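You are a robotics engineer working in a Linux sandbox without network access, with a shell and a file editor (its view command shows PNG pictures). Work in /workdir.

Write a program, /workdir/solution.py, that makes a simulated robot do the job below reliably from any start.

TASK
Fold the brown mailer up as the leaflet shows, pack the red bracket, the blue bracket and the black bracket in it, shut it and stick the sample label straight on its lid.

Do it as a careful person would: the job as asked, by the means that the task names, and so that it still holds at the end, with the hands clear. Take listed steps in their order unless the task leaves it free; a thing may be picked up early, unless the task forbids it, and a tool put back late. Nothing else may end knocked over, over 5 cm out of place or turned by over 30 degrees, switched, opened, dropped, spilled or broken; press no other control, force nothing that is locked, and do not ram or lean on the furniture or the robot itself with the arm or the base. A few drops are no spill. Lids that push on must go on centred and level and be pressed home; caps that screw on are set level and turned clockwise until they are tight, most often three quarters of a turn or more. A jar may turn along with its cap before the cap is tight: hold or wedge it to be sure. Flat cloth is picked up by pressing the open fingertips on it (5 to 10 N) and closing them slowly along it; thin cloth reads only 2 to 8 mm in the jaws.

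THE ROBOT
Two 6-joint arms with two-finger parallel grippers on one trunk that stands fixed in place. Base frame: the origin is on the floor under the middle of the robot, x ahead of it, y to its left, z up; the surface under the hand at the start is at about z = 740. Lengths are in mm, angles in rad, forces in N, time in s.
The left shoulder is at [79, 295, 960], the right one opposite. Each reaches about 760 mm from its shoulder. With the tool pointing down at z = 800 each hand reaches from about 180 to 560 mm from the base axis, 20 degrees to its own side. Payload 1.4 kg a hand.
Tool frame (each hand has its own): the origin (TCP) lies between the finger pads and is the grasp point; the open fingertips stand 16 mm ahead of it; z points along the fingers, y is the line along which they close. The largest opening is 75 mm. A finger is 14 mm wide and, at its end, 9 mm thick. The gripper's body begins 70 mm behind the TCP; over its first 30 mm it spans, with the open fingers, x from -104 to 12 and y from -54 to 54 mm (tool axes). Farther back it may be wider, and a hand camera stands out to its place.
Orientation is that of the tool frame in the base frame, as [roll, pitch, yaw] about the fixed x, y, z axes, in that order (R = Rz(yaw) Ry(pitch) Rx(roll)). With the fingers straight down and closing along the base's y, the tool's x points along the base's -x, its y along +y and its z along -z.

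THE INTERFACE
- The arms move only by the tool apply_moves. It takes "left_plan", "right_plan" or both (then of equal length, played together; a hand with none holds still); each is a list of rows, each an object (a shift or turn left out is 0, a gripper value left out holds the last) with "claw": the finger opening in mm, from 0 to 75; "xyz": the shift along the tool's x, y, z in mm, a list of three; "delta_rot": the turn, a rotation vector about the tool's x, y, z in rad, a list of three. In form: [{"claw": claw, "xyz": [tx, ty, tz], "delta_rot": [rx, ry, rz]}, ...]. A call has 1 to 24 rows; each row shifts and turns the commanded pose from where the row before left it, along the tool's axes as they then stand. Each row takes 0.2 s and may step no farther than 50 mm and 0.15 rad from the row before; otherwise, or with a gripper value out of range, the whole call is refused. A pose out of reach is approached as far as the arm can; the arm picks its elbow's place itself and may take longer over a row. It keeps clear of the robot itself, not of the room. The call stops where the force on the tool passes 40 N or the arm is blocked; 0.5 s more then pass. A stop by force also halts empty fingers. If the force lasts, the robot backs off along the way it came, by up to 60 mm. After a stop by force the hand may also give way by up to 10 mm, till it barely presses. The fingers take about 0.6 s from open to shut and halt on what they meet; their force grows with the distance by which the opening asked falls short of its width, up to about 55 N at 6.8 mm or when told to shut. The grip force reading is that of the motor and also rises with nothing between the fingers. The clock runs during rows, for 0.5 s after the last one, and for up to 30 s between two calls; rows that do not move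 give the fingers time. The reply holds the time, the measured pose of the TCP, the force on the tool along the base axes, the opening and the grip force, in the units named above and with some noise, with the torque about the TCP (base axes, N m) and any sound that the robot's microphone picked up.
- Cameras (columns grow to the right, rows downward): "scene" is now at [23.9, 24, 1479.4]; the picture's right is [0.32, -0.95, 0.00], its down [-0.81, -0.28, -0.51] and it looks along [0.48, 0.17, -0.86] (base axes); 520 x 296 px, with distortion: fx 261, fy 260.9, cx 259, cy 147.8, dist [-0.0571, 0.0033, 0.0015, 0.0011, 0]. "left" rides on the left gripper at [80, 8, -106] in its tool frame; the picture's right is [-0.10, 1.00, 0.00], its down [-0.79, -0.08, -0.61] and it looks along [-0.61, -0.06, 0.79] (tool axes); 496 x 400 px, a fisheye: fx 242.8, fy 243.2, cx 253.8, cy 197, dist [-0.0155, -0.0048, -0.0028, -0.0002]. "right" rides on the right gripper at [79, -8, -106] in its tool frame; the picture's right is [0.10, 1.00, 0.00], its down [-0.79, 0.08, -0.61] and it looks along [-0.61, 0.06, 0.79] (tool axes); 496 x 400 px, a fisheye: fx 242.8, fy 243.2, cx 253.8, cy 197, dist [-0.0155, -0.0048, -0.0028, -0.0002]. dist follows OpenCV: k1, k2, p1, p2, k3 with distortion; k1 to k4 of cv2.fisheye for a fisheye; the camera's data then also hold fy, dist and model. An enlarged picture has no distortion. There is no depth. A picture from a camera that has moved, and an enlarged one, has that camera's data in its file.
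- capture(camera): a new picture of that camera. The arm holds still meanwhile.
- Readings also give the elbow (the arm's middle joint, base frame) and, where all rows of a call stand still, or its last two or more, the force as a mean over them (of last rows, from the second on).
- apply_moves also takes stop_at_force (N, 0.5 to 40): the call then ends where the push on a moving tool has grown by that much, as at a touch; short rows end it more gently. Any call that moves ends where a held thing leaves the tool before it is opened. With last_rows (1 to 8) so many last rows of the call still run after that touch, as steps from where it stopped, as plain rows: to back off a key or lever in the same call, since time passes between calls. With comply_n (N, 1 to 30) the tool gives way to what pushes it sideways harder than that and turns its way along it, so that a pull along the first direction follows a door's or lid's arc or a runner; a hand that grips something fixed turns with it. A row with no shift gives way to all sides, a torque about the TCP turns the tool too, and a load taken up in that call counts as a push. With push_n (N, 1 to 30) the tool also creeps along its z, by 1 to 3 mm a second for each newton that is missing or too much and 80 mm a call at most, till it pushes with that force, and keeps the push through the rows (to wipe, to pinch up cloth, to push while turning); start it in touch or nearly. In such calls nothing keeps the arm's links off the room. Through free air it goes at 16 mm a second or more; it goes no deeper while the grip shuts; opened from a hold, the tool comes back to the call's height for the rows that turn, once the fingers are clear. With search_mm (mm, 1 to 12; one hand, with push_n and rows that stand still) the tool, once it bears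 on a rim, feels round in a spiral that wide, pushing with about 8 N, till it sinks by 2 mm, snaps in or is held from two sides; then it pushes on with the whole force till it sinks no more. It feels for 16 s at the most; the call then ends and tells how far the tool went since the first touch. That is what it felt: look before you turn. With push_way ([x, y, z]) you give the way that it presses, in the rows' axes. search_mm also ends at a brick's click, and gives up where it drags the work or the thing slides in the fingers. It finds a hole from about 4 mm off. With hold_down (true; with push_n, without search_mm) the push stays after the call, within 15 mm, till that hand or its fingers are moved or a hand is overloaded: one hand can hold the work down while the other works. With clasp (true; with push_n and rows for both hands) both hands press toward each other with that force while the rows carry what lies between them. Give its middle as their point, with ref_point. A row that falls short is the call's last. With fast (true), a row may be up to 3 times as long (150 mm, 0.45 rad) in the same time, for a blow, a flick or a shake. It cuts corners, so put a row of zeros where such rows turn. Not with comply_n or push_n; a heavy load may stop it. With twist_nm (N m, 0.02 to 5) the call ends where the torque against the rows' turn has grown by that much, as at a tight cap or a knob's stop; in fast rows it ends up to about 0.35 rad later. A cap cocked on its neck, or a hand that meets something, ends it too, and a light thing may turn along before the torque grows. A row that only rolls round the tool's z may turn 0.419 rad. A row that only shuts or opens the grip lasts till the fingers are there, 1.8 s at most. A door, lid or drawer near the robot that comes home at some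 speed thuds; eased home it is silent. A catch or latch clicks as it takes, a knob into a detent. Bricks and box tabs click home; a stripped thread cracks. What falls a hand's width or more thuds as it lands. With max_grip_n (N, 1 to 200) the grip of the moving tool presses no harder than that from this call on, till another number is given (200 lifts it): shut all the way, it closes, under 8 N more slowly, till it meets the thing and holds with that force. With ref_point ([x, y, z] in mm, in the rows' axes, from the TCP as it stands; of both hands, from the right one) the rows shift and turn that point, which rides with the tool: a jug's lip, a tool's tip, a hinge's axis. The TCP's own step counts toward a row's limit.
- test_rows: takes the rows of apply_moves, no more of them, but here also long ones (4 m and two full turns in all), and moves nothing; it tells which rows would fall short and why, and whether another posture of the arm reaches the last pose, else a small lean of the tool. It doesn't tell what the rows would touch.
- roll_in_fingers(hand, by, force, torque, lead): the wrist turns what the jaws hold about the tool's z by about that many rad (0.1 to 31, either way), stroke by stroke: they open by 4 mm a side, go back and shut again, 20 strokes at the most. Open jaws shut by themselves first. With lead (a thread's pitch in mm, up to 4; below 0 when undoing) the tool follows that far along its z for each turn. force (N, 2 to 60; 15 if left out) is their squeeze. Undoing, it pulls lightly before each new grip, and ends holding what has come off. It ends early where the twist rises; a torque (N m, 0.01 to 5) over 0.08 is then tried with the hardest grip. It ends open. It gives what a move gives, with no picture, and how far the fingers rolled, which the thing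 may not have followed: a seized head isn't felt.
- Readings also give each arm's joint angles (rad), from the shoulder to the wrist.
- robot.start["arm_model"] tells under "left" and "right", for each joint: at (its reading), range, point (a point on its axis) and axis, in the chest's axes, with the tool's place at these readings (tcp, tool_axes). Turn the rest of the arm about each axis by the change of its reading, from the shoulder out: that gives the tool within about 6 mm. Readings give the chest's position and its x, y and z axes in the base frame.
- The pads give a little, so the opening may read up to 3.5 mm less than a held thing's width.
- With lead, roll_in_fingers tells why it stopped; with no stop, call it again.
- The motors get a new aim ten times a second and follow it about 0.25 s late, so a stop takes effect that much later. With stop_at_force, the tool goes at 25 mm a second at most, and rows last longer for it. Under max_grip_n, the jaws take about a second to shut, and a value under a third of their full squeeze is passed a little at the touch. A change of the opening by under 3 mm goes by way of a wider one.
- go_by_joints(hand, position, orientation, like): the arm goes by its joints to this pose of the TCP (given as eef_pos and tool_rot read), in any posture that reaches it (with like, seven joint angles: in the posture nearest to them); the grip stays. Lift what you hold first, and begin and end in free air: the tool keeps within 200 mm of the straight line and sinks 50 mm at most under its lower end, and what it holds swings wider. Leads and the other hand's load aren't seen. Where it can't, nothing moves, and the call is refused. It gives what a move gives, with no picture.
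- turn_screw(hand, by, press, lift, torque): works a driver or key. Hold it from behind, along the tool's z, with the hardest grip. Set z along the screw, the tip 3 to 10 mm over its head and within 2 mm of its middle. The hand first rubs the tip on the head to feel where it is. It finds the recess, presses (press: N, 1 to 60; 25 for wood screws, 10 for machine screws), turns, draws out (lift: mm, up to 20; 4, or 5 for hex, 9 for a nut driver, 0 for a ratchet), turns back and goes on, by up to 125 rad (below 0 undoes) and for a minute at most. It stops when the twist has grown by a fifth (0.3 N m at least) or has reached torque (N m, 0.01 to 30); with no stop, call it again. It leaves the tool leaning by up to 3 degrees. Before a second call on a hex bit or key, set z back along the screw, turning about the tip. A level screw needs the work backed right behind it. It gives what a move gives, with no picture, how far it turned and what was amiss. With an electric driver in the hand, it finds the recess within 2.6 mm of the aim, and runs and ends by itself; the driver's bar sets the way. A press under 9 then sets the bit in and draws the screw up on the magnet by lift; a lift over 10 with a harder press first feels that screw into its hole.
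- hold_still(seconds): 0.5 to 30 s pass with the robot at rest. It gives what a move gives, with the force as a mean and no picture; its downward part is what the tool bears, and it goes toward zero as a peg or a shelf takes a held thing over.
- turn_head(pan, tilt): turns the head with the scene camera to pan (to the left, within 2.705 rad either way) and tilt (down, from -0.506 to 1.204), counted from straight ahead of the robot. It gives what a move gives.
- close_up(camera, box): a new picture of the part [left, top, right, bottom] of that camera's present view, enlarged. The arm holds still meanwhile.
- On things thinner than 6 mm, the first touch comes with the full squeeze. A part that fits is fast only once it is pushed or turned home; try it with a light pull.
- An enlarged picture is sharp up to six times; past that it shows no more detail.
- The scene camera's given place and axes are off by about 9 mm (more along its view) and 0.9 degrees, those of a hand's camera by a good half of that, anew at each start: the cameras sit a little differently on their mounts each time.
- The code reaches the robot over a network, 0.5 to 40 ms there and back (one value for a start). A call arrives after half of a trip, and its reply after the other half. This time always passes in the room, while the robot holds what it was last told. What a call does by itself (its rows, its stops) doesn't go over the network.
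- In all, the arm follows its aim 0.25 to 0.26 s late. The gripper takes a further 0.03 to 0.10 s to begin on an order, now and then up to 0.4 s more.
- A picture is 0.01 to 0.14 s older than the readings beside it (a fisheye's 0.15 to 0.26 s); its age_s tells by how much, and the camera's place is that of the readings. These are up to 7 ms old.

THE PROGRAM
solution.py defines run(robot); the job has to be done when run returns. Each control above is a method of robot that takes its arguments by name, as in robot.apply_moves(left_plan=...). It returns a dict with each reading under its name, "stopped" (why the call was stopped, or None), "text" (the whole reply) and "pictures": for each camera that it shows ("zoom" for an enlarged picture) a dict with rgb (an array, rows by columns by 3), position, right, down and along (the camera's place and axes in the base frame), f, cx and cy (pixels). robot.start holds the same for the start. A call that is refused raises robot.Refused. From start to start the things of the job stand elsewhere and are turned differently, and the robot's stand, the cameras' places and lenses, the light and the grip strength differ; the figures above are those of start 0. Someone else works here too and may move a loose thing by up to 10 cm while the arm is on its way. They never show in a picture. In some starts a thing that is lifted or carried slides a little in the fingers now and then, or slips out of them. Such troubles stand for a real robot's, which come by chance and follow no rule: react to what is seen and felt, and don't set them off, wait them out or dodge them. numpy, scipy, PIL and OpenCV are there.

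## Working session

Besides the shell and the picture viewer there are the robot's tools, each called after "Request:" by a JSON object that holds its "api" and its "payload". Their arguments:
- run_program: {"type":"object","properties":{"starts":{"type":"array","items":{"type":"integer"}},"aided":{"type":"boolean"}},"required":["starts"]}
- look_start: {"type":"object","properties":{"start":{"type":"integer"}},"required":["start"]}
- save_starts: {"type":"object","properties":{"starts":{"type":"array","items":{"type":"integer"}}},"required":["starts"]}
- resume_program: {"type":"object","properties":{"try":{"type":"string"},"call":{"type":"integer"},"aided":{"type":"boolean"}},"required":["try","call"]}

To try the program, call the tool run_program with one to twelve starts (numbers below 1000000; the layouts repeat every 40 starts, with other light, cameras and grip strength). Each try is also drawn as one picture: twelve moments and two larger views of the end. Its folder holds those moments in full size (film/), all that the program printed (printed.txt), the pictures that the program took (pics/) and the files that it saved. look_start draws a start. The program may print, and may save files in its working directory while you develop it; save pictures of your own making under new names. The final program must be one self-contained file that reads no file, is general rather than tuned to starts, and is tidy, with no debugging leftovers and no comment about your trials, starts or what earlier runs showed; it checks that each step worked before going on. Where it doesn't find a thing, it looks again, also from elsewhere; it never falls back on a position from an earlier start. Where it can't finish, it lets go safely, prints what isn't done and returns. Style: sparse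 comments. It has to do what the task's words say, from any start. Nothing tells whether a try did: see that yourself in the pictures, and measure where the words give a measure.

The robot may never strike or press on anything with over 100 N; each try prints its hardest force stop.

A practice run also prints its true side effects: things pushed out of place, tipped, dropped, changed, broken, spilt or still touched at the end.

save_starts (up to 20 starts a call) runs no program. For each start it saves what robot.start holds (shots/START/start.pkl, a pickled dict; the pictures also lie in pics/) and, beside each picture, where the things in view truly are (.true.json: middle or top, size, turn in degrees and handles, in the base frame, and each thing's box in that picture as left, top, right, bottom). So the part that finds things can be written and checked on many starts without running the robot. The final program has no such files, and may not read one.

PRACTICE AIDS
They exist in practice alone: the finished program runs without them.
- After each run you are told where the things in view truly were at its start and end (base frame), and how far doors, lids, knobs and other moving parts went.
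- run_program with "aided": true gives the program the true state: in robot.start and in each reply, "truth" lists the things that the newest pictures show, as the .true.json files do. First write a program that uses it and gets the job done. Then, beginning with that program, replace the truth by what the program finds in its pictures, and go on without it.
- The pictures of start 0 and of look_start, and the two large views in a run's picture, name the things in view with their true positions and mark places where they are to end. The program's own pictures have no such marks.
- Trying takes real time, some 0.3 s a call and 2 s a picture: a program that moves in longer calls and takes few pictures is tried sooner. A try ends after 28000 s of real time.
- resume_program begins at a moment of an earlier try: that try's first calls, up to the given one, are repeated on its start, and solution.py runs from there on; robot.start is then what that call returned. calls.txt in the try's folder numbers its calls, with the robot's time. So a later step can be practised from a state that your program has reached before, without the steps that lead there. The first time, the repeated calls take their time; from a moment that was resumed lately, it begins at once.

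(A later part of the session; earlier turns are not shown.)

```bash
cd /workdir && cat src/n_job.py
```

```text
# ---------------------------------------------------------------- what each stretch of work needs

SLOTS = (-42, 0, 42)

# Where the mailer suits the arms best, if the bench has room for it there.
WALL_PLACE, SIDE_PLACE = flat(450, 190, rad(-128)), flat(430, 115, rad(-90))
LID_PLACE, SHUT_PLACE = flat(400, -20, rad(-95)), flat(400, 0, rad(-110))


class Work(dict):
    """For each manner of doing a thing (mostly: each hand that may lead), the mailer's shapes and the motions."""

    def __init__(self, usual, **leads):
        super().__init__(leads)
        self.usual = usual


def locked(box, side):
    return box.bent({side + " outer": 90, side + " top": 80, side + " inner": 100, **dict.fromkeys(EARS[side], 90)})


def wall_pin(box, hand):
    return pinning(box, hand, list(product((40, 60, 80, 100, 120), (0, 25))), 62, [{"front": 90}, {"front": 147}], 1.0)


def base_pin(box, hand):
    xs = (15, 30, 45) if box.angles[hand + " outer"] > 60 else (30, 45, 58, 70)
    return pinning(box, hand, list(product(xs, (-20, -5, 10))), 36, [dict.fromkeys(EARS[other(hand)], 86)], 0.3)


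def side_pin(box, hand):
    """Holds the mailer down on one side. A grip on the finished wall is twisted so that it bears the far side down."""
    if box.angles[hand + " inner"] < 85:
        return base_pin(box, hand)
    ways, s = clamping(box, hand), SIDES[hand]
    twist = box.pose @ hinge(vec(s * 90, 0, 0), Y, -s * rad(3)) @ inv(box.pose)
    ways.add(twist @ ways.steps[1][0], ways.grip, push=-13 * Z)
    return ways


def front_work(box):
    box = box.bent({"front": max(box.angles["front"], 52)})
    pin, sweep = wall_pin(box, "right"), sweeping(box, "left")
    return Work(WALL_PLACE, left=([box], [pin, sweep, sweep.part(1).helped(pin), sweep.part(-1).helped(pin)]))


# How far the blank is drawn while its back wall is raised.
DRIFTS = {"in place": np.eye(4), "drawn": flat(-25, 90, 0, 0)}


def back_work(box):
    box, work = box.bent({"front": 84}), Work(WALL_PLACE)
    for manner, drift in DRIFTS.items():
        shapes = [box] + [pitched(box, back, pitch, drift) for back, pitch in ((30, 25), (86, 10), (148, 0))]
        work[manner] = shapes, [levering(box, "right", drift), heeling(box, "right"),
                                crushing(box.moved(box.pose @ drift), "left")]
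    return work


def side_works(box, side):
    """The stretches that close a side: the ears, raising the flap, and rolling it over."""
    ears = [name for name in EARS[side] if box.angles[name] < 62]
    tucked, holder = box.bent(dict.fromkeys(ears, 86)), other(side)
    pin, base, roll, curl = side_pin(box, holder), base_pin(box, holder), rolling(tucked, side), curling(tucked, side)
    tucks = [tucking(box.bent(dict.fromkeys(ears[:k], 86)), side, ear) for k, ear in enumerate(ears)]
    stretches = ([pin, *tucks, *[ways.part(-1).helped(pin) for ways in tucks]],
                 [curl, lifting(tucked, side), base, copy(curl).helped(base, slice(4, 11, 3))],
                 [roll, pin, copy(roll).helped(pin, slice(5, None, 4))])
    return [Work(SIDE_PLACE, **{side: ([box], needs)}) for needs in stretches]


def packing_work(box, picks):
    """The mailer must also leave the fingers room at the brackets beside it and under its lid."""
    ways = [moving("right", "", slots(box, x)[0], False, slots(box, x), box.raised(), twists=[0]) for x in SLOTS[::2]]
    shapes = [box] + [box.moved(box.pose @ frame(p=vec(x, -20, -30))) for x in (-20, 20)]
    return Work(LID_PLACE, right=(shapes, ways + picks))


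def flap_work(box):
    work = Work(LID_PLACE)
    for holder in [hand for hand in HANDS if box.angles[hand + " wing"] < 20] or HANDS:
        first, second = other(holder) + " wing", holder + " wing"
        pinched = box.bent({first: 172})
        tucked = pinched.bent({"tuck": 53})
        needs = [(second, holding(box, holder)), (first, bending(box, other(holder), first)),
                 (None, folding(box.bent({first: 35}), other(holder))), ("tuck", bending(pinched, holder, "tuck")),
                 (second, bending(tucked, holder, second)), (None, folding(tucked.bent({second: 35}), holder))]
        work[holder] = [box], [ways for name, ways in needs if box.angles.get(name, 0) < 20]
    return work


def shutting_work(box):
    if box.angles["tuck"] < 30:
        box = box.bent({"lid": 22, "tuck": 53, "left wing": 103, "right wing": 103})
    stops = {hand: backing(box, other(hand)) for hand in HANDS}
    return Work(SHUT_PLACE, **{hand: ([box], [stop, shutting(box, hand).helped(stop, slice(1, None, 3))])
                               for hand, stop in stops.items()})


def closed(box):
    return box.bent({"back": 84, "lid": 97, "tuck": 88, "left wing": 90, "right wing": 90})


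# ---------------------------------------------------------------- the job

class Job(Watch):
    def __init__(self, robot):
        super().__init__(robot)
        self.packed, self.shunned, self.pressed, self.labelled = {}, [], False, False
        self.tabs, self.resets, self.shuttings, self.laid = dict.fromkeys(SIDES, 0), [], 0, None

    @property
    def troubles(self):
        return Failed, self.rig.robot.Refused, ValueError, IndexError

    # ------------------------------------------------------------ moving about

    def travel(self, hand, pose, claw, but=(), high=False):
        rig, arm = self.rig, self.rig[hand]
        if arm.astray:
            rig.jump(hand, arm.pose)
        poses, room = route(arm, self.bench, pose, claw, self.box.cloud(), posture(rig[other(hand)]), but, high)
        if room < -16:
            raise Cramped("the %s hand has no free way" % hand)
        rig.go(hand, list(zip(poses, [arm.claw] * min(2, len(poses) - 1) + [claw] * len(poses))), 45, 0.14)
        rig.settle(hand)

    def park(self, *hands):
        for hand in hands[:-1]:
            with suppress(Cramped):
                self.park(hand)
        for hand in hands[::-1]:
            arm = self.rig[hand]
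            if gap(arm.aim, home_pose(arm))[0] > 5:
                self.travel(hand, home_pose(arm), arm.claw)

    def choose(self, choices, mate=None, near=None):
        for ways in choices:
            ways.choose(self.rig, self.bench, posture(self.rig[other(ways.hand)]) if mate is None else mate, near)
        return max(choices, key=lambda ways: ways.score)

    def postures(self, ways):
        return postures(self.rig[ways.hand], ways.choose(self.rig, self.bench).legs)

    @contextmanager
    def as_if(self, held):
        """For the time that a hand holds the mailer in another shape than it rests in."""
        box, self.box = self.box, held
        try:
            yield box
        finally:
            self.box = box

    def approach(self, make, mate=None, look=None):
        """Goes to the start of the best of the ways that make() offers, and plans anew on what it sees from there."""
        ways = self.choose(make(), mate)
        for _ in range(4):
            if ways.room < -7:
                raise Cramped("the %s hand has no room" % ways.hand)
            hand, (start, claw, _) = ways.hand, ways.legs[0]
            self.travel(hand, start, claw, ways.but)
            (look or self.observe)(hand)
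            ways = self.choose(make(), mate, start)
            if ways.hand != hand:
                self.park(hand)
            elif ways.room >= -7 and max(np.divide(gap(self.rig[hand].aim, ways.legs[0][0]), (22, 0.3))) < 1:
                self.rig.go(hand, ways.legs[0], 12, 0.1, 0)
                return ways
        raise Failed("the work won't lie still")

    def enter(self, hand, leg):
        self.rig.go(hand, leg, 8)
        self.rig.settle(hand)

    def take(self, hand, leg, what, claw=0):
        self.enter(hand, leg)
        self.rig.go(hand, leg)
        self.rig.grip(hand, claw)
        if self.rig[hand].width < claw + 1:
            raise Failed("the fingers missed the " + what)

    def drop(self, hand, claw, distance):
        self.rig.grip(hand, claw)
        self.rig.go(hand, backed(self.rig[hand].aim, distance), 12, rest=0)

    def pin(self, make, mate):
        ways = self.approach(lambda: [make()], mate)
        (pose, claw, _), (held, grip, push) = ways.legs[1], ways.legs[-1]
        self.enter(ways.hand, backed(pose, 12))
        self.rig.go(ways.hand, pose, 4, rest=0)
        if grip < claw:
            self.rig.grip(ways.hand, grip)
        self.rig.press(ways.hand, (held, grip, 1.25 * push))
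        return ways.legs

    def unpin(self, hand, legs):
        self.rig.go(hand, legs[1][0], 15, rest=0)
        self.rig.grip(hand, legs[1][1], 0)
        self.rig.go(hand, legs[0][0], 15, rest=0)

    def back_off(self, hand, claw):
        rig, arm = self.rig, self.rig[hand]
        arm.contact = TIP
        if gap(arm.aim, home_pose(arm))[0] > 5:
            if arm.astray:
                rig.jump(hand, arm.pose)
            rig.go(hand, arm.pose, 15, rest=0)
            rig.grip(hand, max(arm.claw or arm.width + 12, claw))
            for _ in range(2):
                rig.go(hand, backed(arm.aim, 25), 12, rest=0)

    def withdraw(self):
        """Lets go of everything and takes both hands away; wide open, if the mailer comes along."""
        for claw in (24, 75):
            for hand in HANDS:
                with suppress(*self.troubles):
                    self.back_off(hand, claw)
            with suppress(Lost):
                self.observe()
                break
        for hand, arm in self.rig.arms.items():
            try:
                self.park(hand)
            except self.troubles:
                with suppress(*self.troubles):
                    self.rig.jump(hand, home_pose(arm))

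    def seek(self, what, spot):
        """Spots a thing with the hands out of the way; failing that, from the hands over the bench."""
        self.park(*HANDS)
        if spot():
            return
        for y, hand in product((300, 120), HANDS[::-1]):
            with suppress(Cramped):
                self.travel(hand, frame(attitude(180, 0, 22), (410, self.rig[hand].side * y, 1000)), 75)
            seen = spot(wide=hand)
            self.park(hand)
            if seen:
                return
        raise Failed("the %s isn't to be seen" % what)

    def watching(self, what, spot):
        """A look at a thing from a hand near it. Once it has been sought, it may be hidden by the hand."""
        sought = []

        def look(hand):
            if not spot(hand, "scene", wide=None) and not sought:
                sought.append(hand)
                self.seek(what, spot)
        return look

    # ------------------------------------------------------------ getting ready

    def survey(self, hand, count=9):
        """Sights of the flat blank from a hand's camera in many postures. Also notes where it sees its fingertips."""
        rig, eye, sights, lights = self.rig, self.rig.eyes[hand], [], []
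        for pose in survey_poses(rig[hand], eye, self.bench, self.box.pose, count):
            try:
                self.travel(hand, pose, 75)
            except Failed:
                continue
            rig.wait(0.6)
            view = rig.look(hand)
            sight = sight_blank(view, self.box.pose)
            if sight:
                sights.append(dict(sight, pic=view.raw, camera=hand, q=rig[hand].q.copy()))
            lights.append(view.light)
        self.park(hand)
        if lights:
            light = np.percentile(lights, 70, axis=0).astype(np.float32)
            eye.tips = [find_tip(eye.pic, light, project(eye.pic, eye.nominal, tip)) for tip in TIPS]
        return sights

    def get_ready(self):
        """Finds everything, and learns how the arms and cameras truly sit by looking at the flat blank."""
        rig = self.rig
        rig.call("turn_head", pan=0.1, tilt=1.035)
        for hand in HANDS:
            rig.jump(hand, home_pose(rig[hand]))
        view = rig.look("scene")
        rig.eyes["scene"].pic = {k: v for k, v in view.raw.items() if k != "rgb"}
        self.bench, placings, hands = find_bench(view), [], list(HANDS)
        self.spot_label()
        for _ in range(5):
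            self.box = Box(find_blank(rig.look("scene"))[0])
            before = sight_from_head(rig, self.box.pose)
            sights = self.survey(hands[0])
            after = sight_from_head(rig, self.box.pose)
            if before and after and len(sights) > 4 and gap(before[0]["cam"], after[0]["cam"])[0] < 12:
                if placings and distances(self.box.pose, placings[-1][0]) < 12:
                    placings[-1][1].extend(sights)
                else:
                    placings.append((self.box.pose, before + sights))
                hands.pop(0)
            if not hands:
                break
        else:
            raise Failed("the flat mailer isn't to be seen well")
        self.box = Box(adjust(rig, placings)[0][-1])
        self.bench = find_bench(rig.look("scene"))
        self.seek("label", self.spot_label)
        for colour in BRACKETS:
            self.seek(colour + " bracket", partial(self.spot, colour))

    # ------------------------------------------------------------ making room

    def rate(self, bench, works, places, floor):
        room = np.full(len(places), 99.0)
        for work in works:
            k = np.flatnonzero(room > floor)
            if len(k):
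                rooms = [rate_places(self.rig, bench, places[k], *needs, floor) for needs in work.values()]
                room[k] = np.minimum(room[k], np.max(rooms, 0))
        return room - self.dislike(places)

    def dislike(self, places):
        """A mark against places near those where the work has proved cramped."""
        return sum(12 * np.exp(-(distances(places, pose) / 40) ** 2) for pose in self.shunned)

    def search(self, bench, works, floor, effort=8):
        """The best place that the mailer can be slid to for these stretches of work, and the room there."""
        def worth(room):
            return np.minimum(room, 13) + np.minimum(room - 4, 0)

        def oddness(places):
            return np.hypot(distances(places, works[0].usual), 60) / 18

        here = self.box.pose
        best = (self.rate(bench, works, here[None], floor)[0], here)
        top = worth(best[0]) - oddness(here) if best[0] > floor else -99
        cost = 4 + oddness(PLACES) + distances(PLACES, here) / 400
        for chunk in np.split(np.argsort(cost), 30 * 2 ** np.arange(7))[:effort]:
            least = top + cost[chunk[0]]
            if least >= 13:
                break
            room = self.rate(bench, works, PLACES[chunk], max(floor, least, min(least / 2 + 2, 4)))
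            for k in np.argsort(cost[chunk] - worth(room))[:4]:
                if room[k] > floor and worth(room[k]) - cost[chunk[k]] > top:
                    missed = self.rate(bench, works, PLACES[chunk[k]] @ MISSES, -12).min()
                    left = min(room[k], max(missed + 6, room[k] - 10)) + min(slide(bench, self.box, PLACES[chunk[k]])[1], 0)
                    if worth(left) - cost[chunk[k]] > top:
< truncated lines 344-729 >
...g.grip(hand, max(legs[4][1], rig[hand].width + 12))
        rig.go(hand, shift @ legs[5][0], 12, rest=0)
        self.place_bracket(colour, shift @ ways.ends[ways.way], self.lies[colour])
        self.park(hand)
        self.observe()
        self.spot(colour, "scene")

    def shelve(self, colour):
        """Sets a bracket aside to the right, within easy reach."""
        spots = np.array([flat(x, y, rad(yaw)) for x in range(260, 521, 20) for y in range(-420, -59, 20) for yaw in (-90, -50)])
        corners = spread(spots, cuboid((-12, 12), (-33, 33), [30]))
        free = np.min([self.bench.distance(corners, but=[colour]), corners[..., 0].min(1) - self.bench.front + 20,
                       np.linalg.norm(spots[:, None, :3, 3] - self.box.cloud()[::5], axis=-1).min(1) - 40], 0)
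        worth = np.minimum(free, 45) - spots[:, 1, 3] / 8 - np.abs(spots[:, 0, 3] - 380) / 12 - 99 * (free < 22)
        spots = spots[np.argsort(-worth)[:6]]
        self.carry(colour, lambda: np.r_[spots, spots @ flat(0, 0, np.pi, 0)])

    def picks(self, colour):
        pose, lies = self.brackets[colour], self.lies[colour]
        choices = [moving(hand, colour, pose, lies, pose[None], NOTHING, **manner) for hand in HANDS for manner in MANNERS]
        return Beside(self.rig, self.bench.without(*self.brackets), choices, self.box.raised())

    def pack(self, colour):
        for name in list(self.brackets):
            self.spot(name, "scene")
        if not self.in_box(self.brackets[colour]):
            if not self.packed or self.dislike(self.box.pose) > 6:
                picks = [self.picks(name) for name, pose in self.brackets.items() if not self.in_box(pose)]
                self.make_room(packing_work(self.box, picks), [flap_work(self.box)])
            try:
                self.carry(colour, self.free_slots)
            except Cramped:
                self.withdraw()
                self.shelve(colour)
        if self.in_box(self.brackets[colour]):
            self.stow(colour)

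    def free_slots(self):
        return slots(self.box, max(SLOTS, key=lambda x: min([34] + [abs(x - taken) for taken in self.packed.values()])))

    def stow(self, colour):
        """A bracket in the mailer counts as packed once it is clear of where the flaps will go, or has been set anew."""
        corners = at(inv(self.box.pose) @ self.brackets[colour], np.vstack(BRACKET[self.lies[colour]]))
        if (corners[:, 1].min() < -48 or np.abs(corners[:, 0]).max() > 72) and self.resets.count(colour) < 2:
            self.resets.append(colour)
            self.carry(colour, self.free_slots)
        else:
            self.packed[colour] = corners[:, 0].mean()
            del self.brackets[colour]

    # ------------------------------------------------------------ the lid

    def bend(self, hand, name):
        legs = self.approach(lambda: [bending(self.box, hand, name)]).legs
        self.take(hand, legs[1], name)
        self.rig.go(hand, legs[2:6 if name == "tuck" else 5], 5, 0.08, 3)
        if name == "tuck":
            self.rig.wait(4)
        self.rig.go(hand, legs[6 if name == "tuck" else 5:-2], 5, 0.08, 0)
        self.drop(hand, 30, 50)
        self.expect({name: 53 if name == "tuck" else 35})
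        self.observe(hand)

    def fold_wing(self, hand, pinching):
        """Ends with the wing pinched against the lid. The other hand, if it holds on, takes up the push."""
        rig, name, holder = self.rig, hand + " wing", other(hand)
        if self.box.angles[name] < 20:
            self.bend(hand, name)
        legs = self.approach(lambda: [folding(self.box, hand)]).legs
        hold, claw, share = rig[holder].aim, rig[holder].claw, rig[holder].claw == 0
        self.enter(hand, legs[1])
        pinching.append(hand)
        rig.move(5, 0.1, 1, **{hand: legs[2:-1], holder: [(hold, claw, -leg[2] * share) for leg in legs[2:-1]]})
        rig.move(3, 0.1, 2, **{hand: legs[-1], holder: hold})
        rig.wait(6)
        self.expect({name: 170 if rig[hand].width < 12 else 100}, 8)

    def let_go(self, hand):
        arm = self.rig[hand]
        self.expect({hand + " wing": 103})
        self.rig.go(hand, (shifted(arm.aim, self.box.frame("lid")[:3, 2] * 27), 75), 5, rest=0)
        self.rig.go(hand, backed(arm.aim, 70), 10, rest=0)

    def tip_lid(self, hand):
        rig, legs = self.rig, self.choose([tipping(self.box, hand, self.rig[hand].aim[None])]).legs
        poses = np.array([leg[0] for leg in legs[:4]])
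        count = int(np.cumprod(leeway(rig[hand], self.bench, poses, 6) > 0).sum())
        if count > 2:
            rig.go(hand, legs[1:count], 5, rest=2)
            rig.wait(4)
            rig.go(hand, legs[4 if count == 4 else 1][0], 5, rest=0)
            self.expect({"lid": 25 if count == 4 else 15})

    def tow(self, hand):
        """The hand that pinches the lid slides the mailer to where it can be shut."""
        self.observe()
        arm, grip = self.rig[hand], Ways(hand)
        for distance in (0, 70):
            grip.add(backed(arm.aim[None], distance), 75)
        work = shutting_work(self.box.bent({hand + " wing": 103}))
        for _, needs in work.values():
            needs.insert(0, grip)

        def room(shifts):
            return leeway(arm, self.bench, shifts @ arm.aim, 6, posture(self.rig[other(hand)]))

        path = slide(self.bench, self.box, self.find_place([work], [self.label_work()]), room)[0]
        poses, free = path @ inv(self.box.pose) @ arm.aim, room(path @ inv(self.box.pose))
        count = int(np.cumprod(free > min(free[0], 4) - 4).sum())
        self.rig.go(hand, list(poses[:count]), 10, 0.06)
        self.box = self.box.moved(path[count - 1])

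    def fold_flaps(self):
        holder = self.make_room(flap_work(self.box))
        worker, pinching, holds = other(holder), [], self.box.angles[holder + " wing"] < 20
        if holds:
            legs = self.approach(lambda: [holding(self.box, holder)], self.postures(folding(self.box, worker))).legs
            self.take(holder, legs[1], "lid")
        try:
            self.fold_wing(worker, pinching)
            if holds:
                self.drop(holder, 30, 70)
            if self.box.angles["tuck"] < 40:
                self.bend(holder, "tuck")
            self.fold_wing(holder, pinching)
            self.let_go(pinching.pop(0))
            self.park(worker)
            if self.box.angles["lid"] < 12:
                self.tip_lid(holder)
            self.tow(holder)
        finally:
            for hand in pinching:
                self.let_go(hand)

    def shutting_hand(self):
        """The mailer is moved only if it must be, for its tipped lid leaves few grips."""
        work = shutting_work(self.box)
        rooms = {hand: needs[-1].choose(self.rig, self.bench).room for hand, (_, needs) in work.items()}
        hand = max(rooms, key=rooms.get)
        if rooms[hand] - self.dislike(self.box.pose) > -4:
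            return hand
        try:
            return self.make_room(work)
        except Cramped:
            self.withdraw()
            return hand

    def shut(self):
        rig, hand = self.rig, self.shutting_hand()
        stop, deeper = other(hand), min(4 * self.shuttings, 12)
        mate = self.postures(shutting(self.box, hand).helped(backing(self.box, stop)))
        ways = self.approach(lambda: [backing(self.box, stop)], mate)
        pose, claw, ahead = *ways.legs[1][:2], -self.box.pose[:3, 1]
        self.enter(stop, shifted(pose, Z * 5 - ahead * 5))
        pose = shifted(pose, ahead * 7)
        rig.go(stop, [shifted(pose, Z * 4), pose], 4)
        rig.press(stop, (pose, claw, -15 * Z))
        self.box = self.box.moved(shifted(self.box.pose, ahead * 5))
        legs = self.approach(lambda: [shutting(self.box, hand, ways.lines[ways.way], deeper)]).legs
        self.enter(hand, legs[1])
        self.shuttings += 1
        self.expect({"lid": 170 - self.box.angles["back"], "tuck": 90}, 40)
        rig.go(hand, legs[2:5], 5, rest=2)
        rig.go(hand, legs[5:8], 3, rest=2)
        rig.go(hand, legs[8:10], 3, rest=3)
        rig.go(hand, [legs[9][0], legs[10]], 6, rest=0)
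        clear = shifted(pose, Z * 5 - ahead * 15)
        rig.go(stop, [pose, clear, backed(clear, 40)], 8, rest=0)
        self.observe(hand)

    def press_lid(self):
        rig, ways = self.rig, self.approach(lambda: [pressing(self.box, hand) for hand in HANDS])
        self.enter(ways.hand, ways.legs[1])
        rig.go(ways.hand, ways.legs[2:4], 4, rest=2)
        rig.wait(6)
        rig.go(ways.hand, ways.legs[4:], 8, rest=0)
        self.expect({"lid": 181 - self.box.angles["back"]}, 10)
        self.pressed = True

    # ------------------------------------------------------------ the label

    def label_work(self):
        box, work = closed(self.box), Work(SHUT_PLACE)
        for hand, (k, place) in product(HANDS, enumerate(label_places(box))):
            ways = labelling(box, hand, self.label, place)
            picks = [(poses, claw, NOTHING, *more) for poses, claw, _, *more in ways.steps[:4]]
            good = ways.rooms(self.rig[hand], self.bench, None, picks) > 2
            if good.any():
                ways.steps = [(poses[good], *more) for poses, *more in ways.steps[4:]]
                work["%s %d" % (hand, k)] = [box], [ways]
        return work or shutting_work(self.box)

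    def lay_label(self):
        """The label clings to the lower finger, so the other hand holds its far end down while that finger draws out."""
        def make():
            return [labelling(self.box, hand, self.label, place) for hand in HANDS for place in label_places(self.box)]

        rig, ways = self.rig, self.approach(make, look=self.watching("label", self.spot_label))
        hand, helper, legs = ways.hand, other(ways.hand), ways.legs
        self.enter(hand, legs[1])
        rig.go(hand, legs[1])
        rig.grip(hand, 0, 2)
        rig.go(hand, legs[2:4], 5)
        self.travel(hand, legs[4][0], 0, ways.but, True)
        if self.sight_label("scene", self.label[:3, 3]) is not None:
            raise Failed("the label has stayed on its feeder")
        self.laid = inv(self.box.pose) @ ways.place
        rig.go(hand, legs[5], 5, rest=2)
        fingers, mate = at(rig[hand].pose, hand_points(14)), postures(rig[hand], legs[5:])
        dab = self.approach(lambda: [dabbing(helper, ways.place, [FAR_END], fingers)], mate, lambda _: None).legs
        rig.go(helper, [dab[1], (dab[1][0], 0, -6 * Z)], 5, rest=2)
        rig.go(hand, legs[6], 3, rest=2)
        rig.go(hand, legs[7:9], 4, rest=2)
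        rig.go(hand, legs[9], 12, rest=0)
        rig.go(helper, [dab[1][0], dab[0], shifted(dab[0][0], Z * 20)], rest=0)
        self.park(hand, helper)

    def smooth_label(self):
        rig, place = self.rig, self.box.pose @ self.laid
        spots = [(0, 6), (0, -12), (0, -30), (-20, -30), (20, -30), (20, 28), (-20, 28)]
        ways = self.approach(lambda: [dabbing(hand, place, spots) for hand in HANDS], look=lambda _: None)
        for above, (pose, _, _) in zip(ways.legs[::2], ways.legs[1::2]):
            rig.go(ways.hand, [above, pose, (pose, 0, -5 * Z)], 8, rest=2)
            rig.go(ways.hand, [pose, above], 8, rest=0)
        self.park(ways.hand)
        self.observe()
        if self.label_on_lid() is None:
            raise Failed("the label isn't to be seen on the lid")
        self.labelled = True

    # ------------------------------------------------------------ the whole

    def pending(self):
        """The next thing to do, in words, and the step that does it."""
        angles = self.box.angles
        if not self.locked and max(angles[name] for names in EARS.values() for name in names) < 40:
            if angles["front"] < 42:
                return "raise the front wall", self.lift_front
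            if angles["front"] < 79:
                return "set the front wall upright", self.set_front
            if angles["back"] < 79:
                return "set the back wall upright", self.set_back
        for side in SIDES:
            if side not in self.locked:
                raised = angles[side + " outer"] > 20
                if min(angles[name] for name in EARS[side]) < (45 if raised else 58) and not self.rolled(side):
                    return "tuck the %s ears in" % side, partial(self.tuck_ears, side)
                if not raised:
                    return "raise the %s flap" % side, partial(self.raise_flap, side)
                return "roll the %s wall over" % side, partial(self.close_side, side)
        if self.brackets:
            colour = min(self.brackets, key=lambda c: (not self.in_box(self.brackets[c]), self.brackets[c][0, 3]))
            return "pack the %s bracket" % colour, partial(self.pack, colour)
        if angles["back"] + angles["lid"] < 155:
            if angles["lid"] < 45 and (min(angles["left wing"], angles["right wing"]) < 84 or angles["tuck"] < 35):
                return "fold the wings and the tuck", self.fold_flaps
            return "shut the lid", self.shut
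        if not self.pressed or angles["back"] + angles["lid"] < 176:
            return "press the lid home", self.press_lid
        if self.laid is None:
            return "lay the label on the lid", self.lay_label
        if not self.labelled:
            return "press the label on", self.smooth_label
        return None, None

    def undone(self):
        stages = {"fold the mailer up": len(self.locked) == 2, "pack the brackets": len(self.packed) == len(BRACKETS),
                  "shut the lid": self.pressed, "stick the label on": self.labelled}
        return [what for what, done in stages.items() if not done]

    def work(self):
        """Where a step is cramped, or fails again and again, the mailer's place is shunned for its next try."""
        tries = {}
        while True:
            what, step = self.pending()
            tries[what] = tries.get(what, 0) + 1
            if what is None:
                return
            if tries[what] > (16 if step == self.lift_front else 6):
                raise Failed("couldn't " + what)
            if tries[what] == 1:
                self.shunned = []
            elif tries[what] > 2 and step != self.lift_front:
                self.shunned.append(self.box.pose)
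            try:
                step()
                self.park(*HANDS)
            except self.troubles as trouble:
                print("While trying to %s: %s" % (what, trouble))
                if isinstance(trouble, (Cramped, Stopped)):
                    self.shunned.append(self.box.pose)
                self.doubt = dict.fromkeys(self.box.angles, 25)
                self.withdraw()
            self.observe()


def run(robot):
    job = Job(robot)
    try:
        job.get_ready()
        job.observe()
        job.work()
    except job.troubles as trouble:
        print("Giving up: %s. Not done: %s." % (trouble, ", ".join(job.undone())))
        if job.box:
            job.withdraw()
```

```bash
cd /workdir && sed -n 340,735p src/n_job.py
```

```text
                if room[k] > floor and worth(room[k]) - cost[chunk[k]] > top:
                    missed = self.rate(bench, works, PLACES[chunk[k]] @ MISSES, -12).min()
                    left = min(room[k], max(missed + 6, room[k] - 10)) + min(slide(bench, self.box, PLACES[chunk[k]])[1], 0)
                    if worth(left) - cost[chunk[k]] > top:
                        top, best = worth(left) - cost[chunk[k]], (left, PLACES[chunk[k]])
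        return best

    def find_place(self, works, wishes=()):
        """Where to do the work; if it can be, a place that also suits the work to come. Clears brackets off it."""
        room, place = self.search(self.bench, [*works, *wishes], 4, 5) if wishes else (0, None)
        if room < 7:
            room, place = self.search(self.bench, works, -8)
        if room < 6 and self.brackets:
            bare = self.bench.without(*self.brackets)
            more, there = self.search(bare, works, room + 3)
            if more > room + 3:
                place, path = there, slide(bare, self.box, there)[0] @ inv(self.box.pose)
                for colour in list(self.brackets):
                    bench = self.bench.without(*set(self.brackets) - {colour})
                    if (self.rate(bench, works, place[None], -8)[0] < min(more, 9) - 1
                            or (footing(bench, self.box, path) < np.minimum(footing(bare, self.box, path), 8)).any()):
                        self.shelve(colour)
        return place

    def make_room(self, work, wishes=()):
        """Slides the mailer to where the work has room. Tells the manner that suits best there."""
        place = self.find_place([work], wishes)
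        aim, enough = place, min(self.rate(self.bench, [work], place[None], -12)[0], 11) - 3
        for count in range(6):
            off = distances(place, self.box.pose)
            if off < 9 or off < 25 and self.rate(self.bench, [work], self.box.pose[None], -12)[0] > enough:
                break
            if count > 1 and off < 25:
                aim = blend(place, place @ inv(self.box.pose) @ aim, 0.7)
            self.haul(aim)
        places = np.array([place, self.box.pose])
        return max(work, key=lambda lead: np.clip(rate_places(self.rig, self.bench, places, *work[lead], -12), -15, 8).sum())

    def hauling(self, place):
        """Grips on a wall; the farther they can take the mailer on its way, the better."""
        box, path, choices = self.box, slide(self.bench, self.box, place)[0], []
        if box.angles["front"] < 14:
            raise Failed("the front wall lies too low for a grip")
        grip = clamping if box.angles["lid"] > 12 else carrying if box.angles["front"] > 72 else scooping
        for hand in HANDS:
            ways = grip(box, hand)
            ways.paths = (path @ inv(box.pose))[:, None] @ ways.steps[-1][0]
            free = [leeway(self.rig[hand], self.bench, np.r_[poses, backed(poses, 45)], 26).reshape(2, -1).min(0)
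                    for poses in ways.paths]
            ways.places, ways.progress = path, np.cumprod(np.array(free) > 2, 0).sum(0)
            ways.cost = ways.cost + 60 * (1 - ways.progress / len(path)) + 8 * (ways.progress < len(path))
            choices.append(ways)
        return choices

    def haul(self, place):
        rig, ways = self.rig, self.approach(lambda: self.hauling(place))
        hand, legs, count = ways.hand, ways.legs, max(ways.progress[ways.way], 1)
        scooped = len(legs) > 2
        if scooped:
            self.enter(hand, legs[1])
            rig.go(hand, legs[2:4], 4)
            rig.go(hand, legs[4], 4, rest=2)
            rig.grip(hand, 0, 0)
            rig.go(hand, legs[5:], 4, 0.08)
            if rig[hand].width < 1:
                raise Failed("the fingers missed the front wall")
        else:
            self.take(hand, legs[1], "wall", ways.grip)
        rig.go(hand, list(ways.paths[:count, ways.way]), 12, 0.08)
        shift = ways.places[count - 1] @ inv(self.box.pose)
        self.box = self.box.moved(ways.places[count - 1])
        if scooped:
            rig.wait(4)
            poses = shift @ np.array([leg[0] for leg in legs[6:4:-1]])
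            free = leeway(rig[hand], self.bench, np.r_[poses, backed(poses, 45)], 30).reshape(2, -1).min(0)
            rig.go(hand, [rig[hand].aim, *poses[np.cumprod(free > 2) > 0]], 5, 0.08, 0)
            self.expect({"front": max(52, self.box.angles["front"])})
        self.drop(hand, legs[0][1], 45)
        self.park(hand)
        self.observe()

    # ------------------------------------------------------------ the front and back walls

    def pry_front(self):
        rig, ways = self.rig, self.approach(lambda: [prying(self.box, hand) for hand in HANDS])
        hand, k, rest = ways.hand, ways.way, self.box.angles["front"]
        arm, press, span = rig[hand], -20 * Z, 12 + WALL * np.cos(rad(rest))
        claw = min(75, span + 8)
        first = ways.pose(-2, claw)[k]
        self.enter(hand, (shifted(first, Z * (10 + WALL * np.sin(rad(rest)))), claw))
        rig.go(hand, [first, (first, claw, press)], 4)
        claw = span - 5
        rig.grip(hand, claw)
        arm.contact = ways.heel[k]
        for angle in range(6, int(ways.roll[k]) + 1, 4):
            if arm.squeeze < 7.5:
                claw -= 3.3
                if claw < 42:
                    break
                rig.grip(hand, claw)
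            rig.go(hand, (ways.pose(angle, arm.width + 4)[k], claw, press))
        rig.wait(6)
        rig.go(hand, (arm.aim, claw, press / 2), rest=0)
        rig.go(hand, (ways.pose(angle, 75)[k], 75, press / 2), 3)
        arm.contact = TIP
        rig.go(hand, [arm.aim, shifted(arm.aim, Z * 20), shifted(ways.pose(angle / 2, 75)[k], Z * 60)], 12, 0.1, 0)
        self.expect({"front": max(rest, 0.55 * angle + rest / 2)})

    def hoist_front(self, ways):
        hand, holder = ways.hand, other(ways.hand)
        pinned = self.pin(lambda: wall_pin(self.box, holder), self.postures(ways))
        legs = self.approach(lambda: [hoisting(self.box, hand)]).legs
        self.enter(hand, legs[1])
        self.braced(hand, legs[2:-3], 5, 1)
        self.rig.wait(5)
        self.braced(hand, legs[-3:], 8, 0)
        self.expect({"front": 60}, 30)
        self.unpin(holder, pinned)

    def lift_front(self):
        """Once the wall is off the bench, a finger gets under it; failing room for that, a finger walks it up."""
        box = self.box
        if box.angles["front"] <= 17:
            return self.pry_front()
        if self.choose([scooping(box, hand) for hand in HANDS]).room > 2:
            return self.haul(self.find_place([front_work(box)], [back_work(box)]))
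        ways = self.choose([hoisting(box, hand).helped(wall_pin(box, other(hand)), slice(1, 7, 2)) for hand in HANDS])
        return self.hoist_front(ways) if ways.room - self.dislike(box.pose) > -4 else self.pry_front()

    def set_front(self):
        rig, hand = self.rig, self.make_room(front_work(self.box))
        pinned = self.pin(lambda: wall_pin(self.box, other(hand)), self.postures(sweeping(self.box, hand)))
        legs = self.approach(lambda: [sweeping(self.box, hand)]).legs
        self.enter(hand, legs[1])
        rig.go(hand, legs[2:-1] + [(legs[-1][0], 0, legs[-2][2])])
        rig.press(hand, legs[-1])
        rig.wait(8)
        rig.go(hand, [leg[0] for leg in legs[:2:-1] + legs[1::-1]], 8, 0.1, 0)
        self.expect({"front": 85})
        self.unpin(other(hand), pinned)

    def take_ear(self, hand, drift):
        """Grips a back ear; while it lies flat, the other hand tilts the blank for that. Gives the legs to come."""
        holder, box = other(hand), self.box
        if box.angles["back"] < 30:
            legs = self.approach(lambda: [heeling(self.box, hand)], self.postures(levering(box, hand, drift))[:2]).legs
            self.take(holder, legs[1], "front wall")
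            self.rig.go(holder, legs[2], 10, 0.06)
            with self.as_if(heeled(self.box, hand)) as box:
                legs = self.approach(lambda: [levering(box, hand, drift)], look=lambda _: None).legs
                self.take(hand, legs[1], "back ear")
                self.drop(holder, 30, 55)
                self.park(holder)
        else:
            legs = self.approach(lambda: [levering(self.box, hand, drift)]).legs
            self.take(hand, legs[1], "back ear")
        return legs[2:-1]

    def set_back(self):
        rig, drift = self.rig, DRIFTS[self.make_room(back_work(self.box))]
        hand, helper = "right", "left"
        legs = self.take_ear(hand, drift)
        raising, holding, relaxing = legs[:-7], legs[-7:-3], legs[-3:]
        self.expect({"back": 85, hand + " back ear": -5})
        rig.go(hand, raising, 8, 0.06)
        lag = (rig[hand].pose - rig[hand].aim)[:3, 3] * (1, 1, 0)
        self.box = self.box.moved(shifted(self.box.pose @ drift, lag))
        try:
            with self.as_if(pitched(self.box, *RAISE[-1][:2])) as box:
                mate = np.r_[posture(rig[hand]), postures(rig[hand], holding)]
                legs = self.approach(lambda: [crushing(box, helper)], mate, lambda _: None).legs
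                self.enter(helper, legs[1])
                rig.move(6, 0.06, **{hand: holding[:3], helper: legs[2:4] + [(legs[4][0], 0, legs[3][2])]})
                rig.press(helper, legs[4])
                rig.wait(8)
                rig.move(6, 0.06, **{hand: holding[3], helper: legs[5]})
                rig.go(helper, legs[6], 12, rest=0)
                self.park(helper)
        finally:
            if not rig[helper].push.any():
                rig.go(hand, relaxing, 8, 0.06)
        self.drop(hand, 24, 50)

    # ------------------------------------------------------------ the sides

    def tuck_ear(self, side, name):
        legs = self.approach(lambda: [tucking(self.box, side, name)]).legs
        self.enter(side, legs[1])
        self.rig.go(side, legs[2:])
        self.rig.wait(6)
        self.rig.go(side, [leg[0] for leg in legs[-2:-5:-1]] + [backed(legs[-4][0], 60)], 8, 0.1, 0)
        self.expect({name: 82})
        self.observe(side)

    def tuck_ears(self, side):
        work, *later = side_works(self.box, side)
        self.make_room(work, later)
        pin = side_pin(self.box, other(side))
        mate = [self.postures(tucking(self.box, side, name).part(k).helped(pin)) for name in EARS[side] for k in (0, -1)]
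        pinned = self.pin(lambda: side_pin(self.box, other(side)), np.concatenate(mate))
        for name in EARS[side] * 2:
            if self.box.angles[name] < 62:
                self.tuck_ear(side, name)
        self.unpin(other(side), pinned)

    def braced(self, hand, legs, step, rest):
        """Legs against whose push the other hand, which pins the mailer, leans. If that stops an arm, more gently."""
        pin = self.rig[other(hand)]
        hold, grip, weight = pin.aim, pin.claw, pin.push * Z
        for share in (1, 0.8, 0.6):
            pushing = [(pose, claw, share * push) for pose, claw, push in legs]
            leaning = [(hold, grip, weight - push * (0.85, 0.85, 0)) for _, _, push in pushing]
            with suppress(Stopped):
                return self.rig.move(step, 0.07, rest, **{hand: pushing, pin.hand: leaning})
            legs = legs[np.argmin([gap(leg[0], self.rig[hand].pose)[0] for leg in legs]):]
        raise Stopped("the %s arm is held up" % hand)

    def curl(self, side, manner):
        legs, arm = self.approach(lambda: [curling(self.box, side, *manner)]).legs, self.rig[side]
        self.enter(side, legs[1])
        self.rig.go(side, legs[2])
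        for leg in legs[3:6]:
            self.braced(side, [leg], 5, 2)
            if (at(arm.pose, TIP) - at(leg[0], TIP)) @ self.box.pose[:3, 0] * SIDES[side] < -17:
                self.braced(side, [(pose, arm.claw, 0 * Z) for pose in (arm.pose, shifted(arm.pose, Z * 70))], 10, 0)
                self.expect({side + " top": 0, side + " inner": 0})
                break
        else:
            self.braced(side, legs[6:-3], 5, 1)
            self.rig.wait(5)
            self.braced(side, legs[-3:], 10, 0)
            self.expect({side + " outer": 3, side + " top": 40, side + " inner": 12})
        self.observe(side)

    def unfurl(self, side):
        legs = self.approach(lambda: [unfurling(self.box, side)]).legs
        self.enter(side, legs[1])
        self.braced(side, legs[2:6], 5, 1)
        self.rig.wait(6)
        self.braced(side, legs[6:], 8, 0)
        self.expect({side + " outer": 10, side + " top": 20, side + " inner": 30}, 30)
        self.observe(side)

    def lift(self, side):
        legs = self.approach(lambda: [lifting(self.box, side)]).legs
        self.take(side, legs[1], "inner wall")
        self.rig.go(side, legs[2:-2], 5)
        self.rig.wait(6)
        self.rig.go(side, legs[-2], 8, rest=0)
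        self.drop(side, 40, 45)
        self.expect({side + " outer": 40, side + " top": 26, side + " inner": 6})
        self.observe(side)

    def furled(self, side):
        return sum(self.box.angles[name] for name in flap(side)[1:]) > 95

    def raise_flap(self, side):
        _, work, later = side_works(self.box, side)
        self.make_room(work, [later])
        pin = partial(base_pin, hand=other(side))
        mate = np.r_[self.postures(curling(self.box, side).helped(pin(self.box))), self.postures(lifting(self.box, side))]
        pinned = self.pin(lambda: pin(self.box), mate)
        if self.furled(side):
            self.unfurl(side)
        for manner in ((4, 1), (6, 1.1), (3, 1.15), (8, 1), None):
            if sum(self.box.angles[name] for name in flap(side)) > 36:
                break
            if not manner:
                raise Failed("a side flap stays flat")
            self.curl(side, manner)
        for least in (22, 33):
            if self.box.angles[side + " outer"] < least and not self.furled(side):
                self.lift(side)
        self.unpin(other(side), pinned)

    def nudge_wall(self, side, wall):
        legs = self.approach(lambda: [nudging(self.box, side, wall)], look=lambda _: None).legs
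        self.enter(side, legs[1])
        self.rig.go(side, legs[2], 4, rest=4)
        self.rig.go(side, legs[1::-1], 8, rest=0)
        self.expect({wall: 86}, 6)

    def crimp(self, side):
        rig, arm, legs = self.rig, self.rig[side], self.approach(lambda: [crimping(self.box, side)]).legs
        self.enter(side, legs[1])
        self.expect({side + " outer": 52, side + " top": 50}, 30)
        self.braced(side, legs[2:len(UPRIGHT)], 5, 2)
        lift = Z * np.clip((at(arm.aim, TIP) - at(arm.pose, TIP))[2], -6, 8)
        upright, *pressing = [(shifted(pose, lift), 0, 1.25 * push) for pose, _, push in legs[len(UPRIGHT) - 1:-len(EASE)]]
        self.braced(side, [upright], 5, 2)
        for leg in pressing:
            self.braced(side, [leg], 4, 4)
            if np.linalg.norm(at(arm.pose, TIP) - at(leg[0], TIP)) > 20:
                break
        else:
            rig.wait(5)
        self.braced(side, legs[-len(EASE):], 8, 0)
        self.observe(side)

    def square_walls(self, side):
        for wall in ("front", "back") * (not self.locked):
            if self.box.angles[wall] < 85 and self.choose([nudging(self.box, side, wall)]).room > -3:
                self.nudge_wall(side, wall)

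    def drag(self, side, legs, squeeze):
        """The jaws pinch the rolled wall and slide down it, which draws the inner wall's tabs down to their slots."""
        rig, (pose, claw, push) = self.rig, legs[2]
        rig.go(side, legs[0], 5)
        with rig.gently(side, squeeze):
            rig.go(side, legs[1], 5, rest=5)
            rig.press(side, (pose, claw, push * squeeze / 9), 3)
            rig.wait(4)
            rig.go(side, legs[3], 5, rest=0)
        rig.go(side, legs[4], 5)

    def roll(self, side):
        rig, legs = self.rig, self.approach(lambda: [rolling(self.box, side)]).legs
        self.enter(side, legs[1])
        self.expect({side + " outer": 90, side + " top": 78, side + " inner": 100}, 40)
        for leg in legs[2:len(ROLL)] + legs[len(ROLL):len(ROLL + CLICK)] * 2:
            if self.home(side) or not rig.strive(side, leg, 5):
                break
        else:
            for squeeze in (9, 12, 15, 12):
                if not self.home(side):
                    self.drag(side, legs[len(ROLL + CLICK):], squeeze)
        rig.go(side, legs[-len(LEAVE):], 8, rest=0)
        self.observe(side)

    def seat(self, side):
        legs = self.approach(lambda: [seating(self.box, side)]).legs
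        self.rig.go(side, legs[1:3], 4, rest=5)
        self.rig.go(side, legs[3:], 8, rest=0)

    def home(self, side):
        """Whether both tabs of the side in hand have been heard to click into their slots."""
        self.tabs[side] += self.rig.clicks
        self.rig.clicks = 0
        return self.tabs[side] >= 2

    def rolled(self, side):
        return self.box.angles[side + " outer"] > 80 and self.box.angles[side + " inner"] > 85

    def close_side(self, side):
        self.make_room(side_works(self.box, side)[2])
        pin = partial(side_pin, hand=other(side))
        pinned = self.pin(lambda: pin(self.box), self.postures(rolling(self.box, side).helped(pin(self.box))))
        try:
            self.square_walls(side)
            if self.box.angles[side + " inner"] > 45 and self.choose([crimping(self.box, side)]).room > -4:
                self.crimp(side)
                self.square_walls(side)
            self.roll(side)
            self.unpin(other(side), pinned)
            for _ in range(2):
                if self.rolled(side) and not self.home(side):
                    self.seat(side)
        finally:
            if self.home(side):
                self.locked.append(side)
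                self.box = locked(self.box, side)

    # ------------------------------------------------------------ the brackets

    def carry(self, colour, ends):
        """Moves a bracket to one of the poses that ends() gives."""
        def make():
            return [moving(hand, colour, self.brackets[colour], self.lies[colour], ends(), self.box.raised(), **manner)
                    for hand in HANDS for manner in MANNERS]

        rig, ways = self.rig, self.approach(make, look=self.watching(colour + " bracket", partial(self.spot, colour)))
        hand, legs, shift, before = ways.hand, ways.legs, np.eye(4), self.box.pose
        self.take(hand, legs[1], colour + " bracket")
        try:
            rig.go(hand, legs[2][0], 12)
            self.travel(hand, legs[3][0], 0, ways.but)
            if rig[hand].width > 1 and self.in_box(ways.ends[ways.way]):
                self.observe(hand)
                shift = self.box.pose @ inv(before)
                self.travel(hand, shift @ legs[3][0], 0, ways.but)
            if rig[hand].width < 1:
                raise Failed("the %s bracket has slipped out of the fingers" % colour)
        except Failed:
            if rig[hand].width > 1:
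                self.travel(hand, legs[2][0], 0, ways.but)
                rig.go(hand, legs[1][0], 8)
            raise
        self.enter(hand, shifted(shift @ legs[4][0], Z * 8))
        rig.go(hand, shift @ legs[4][0], 4)
        rig.grip(hand, max(legs[4][1], rig[hand].width + 12))
        rig.go(hand, shift @ legs[5][0], 12, rest=0)
        self.place_bracket(colour, shift @ ways.ends[ways.way], self.lies[colour])
        self.park(hand)
        self.observe()
        self.spot(colour, "scene")
```

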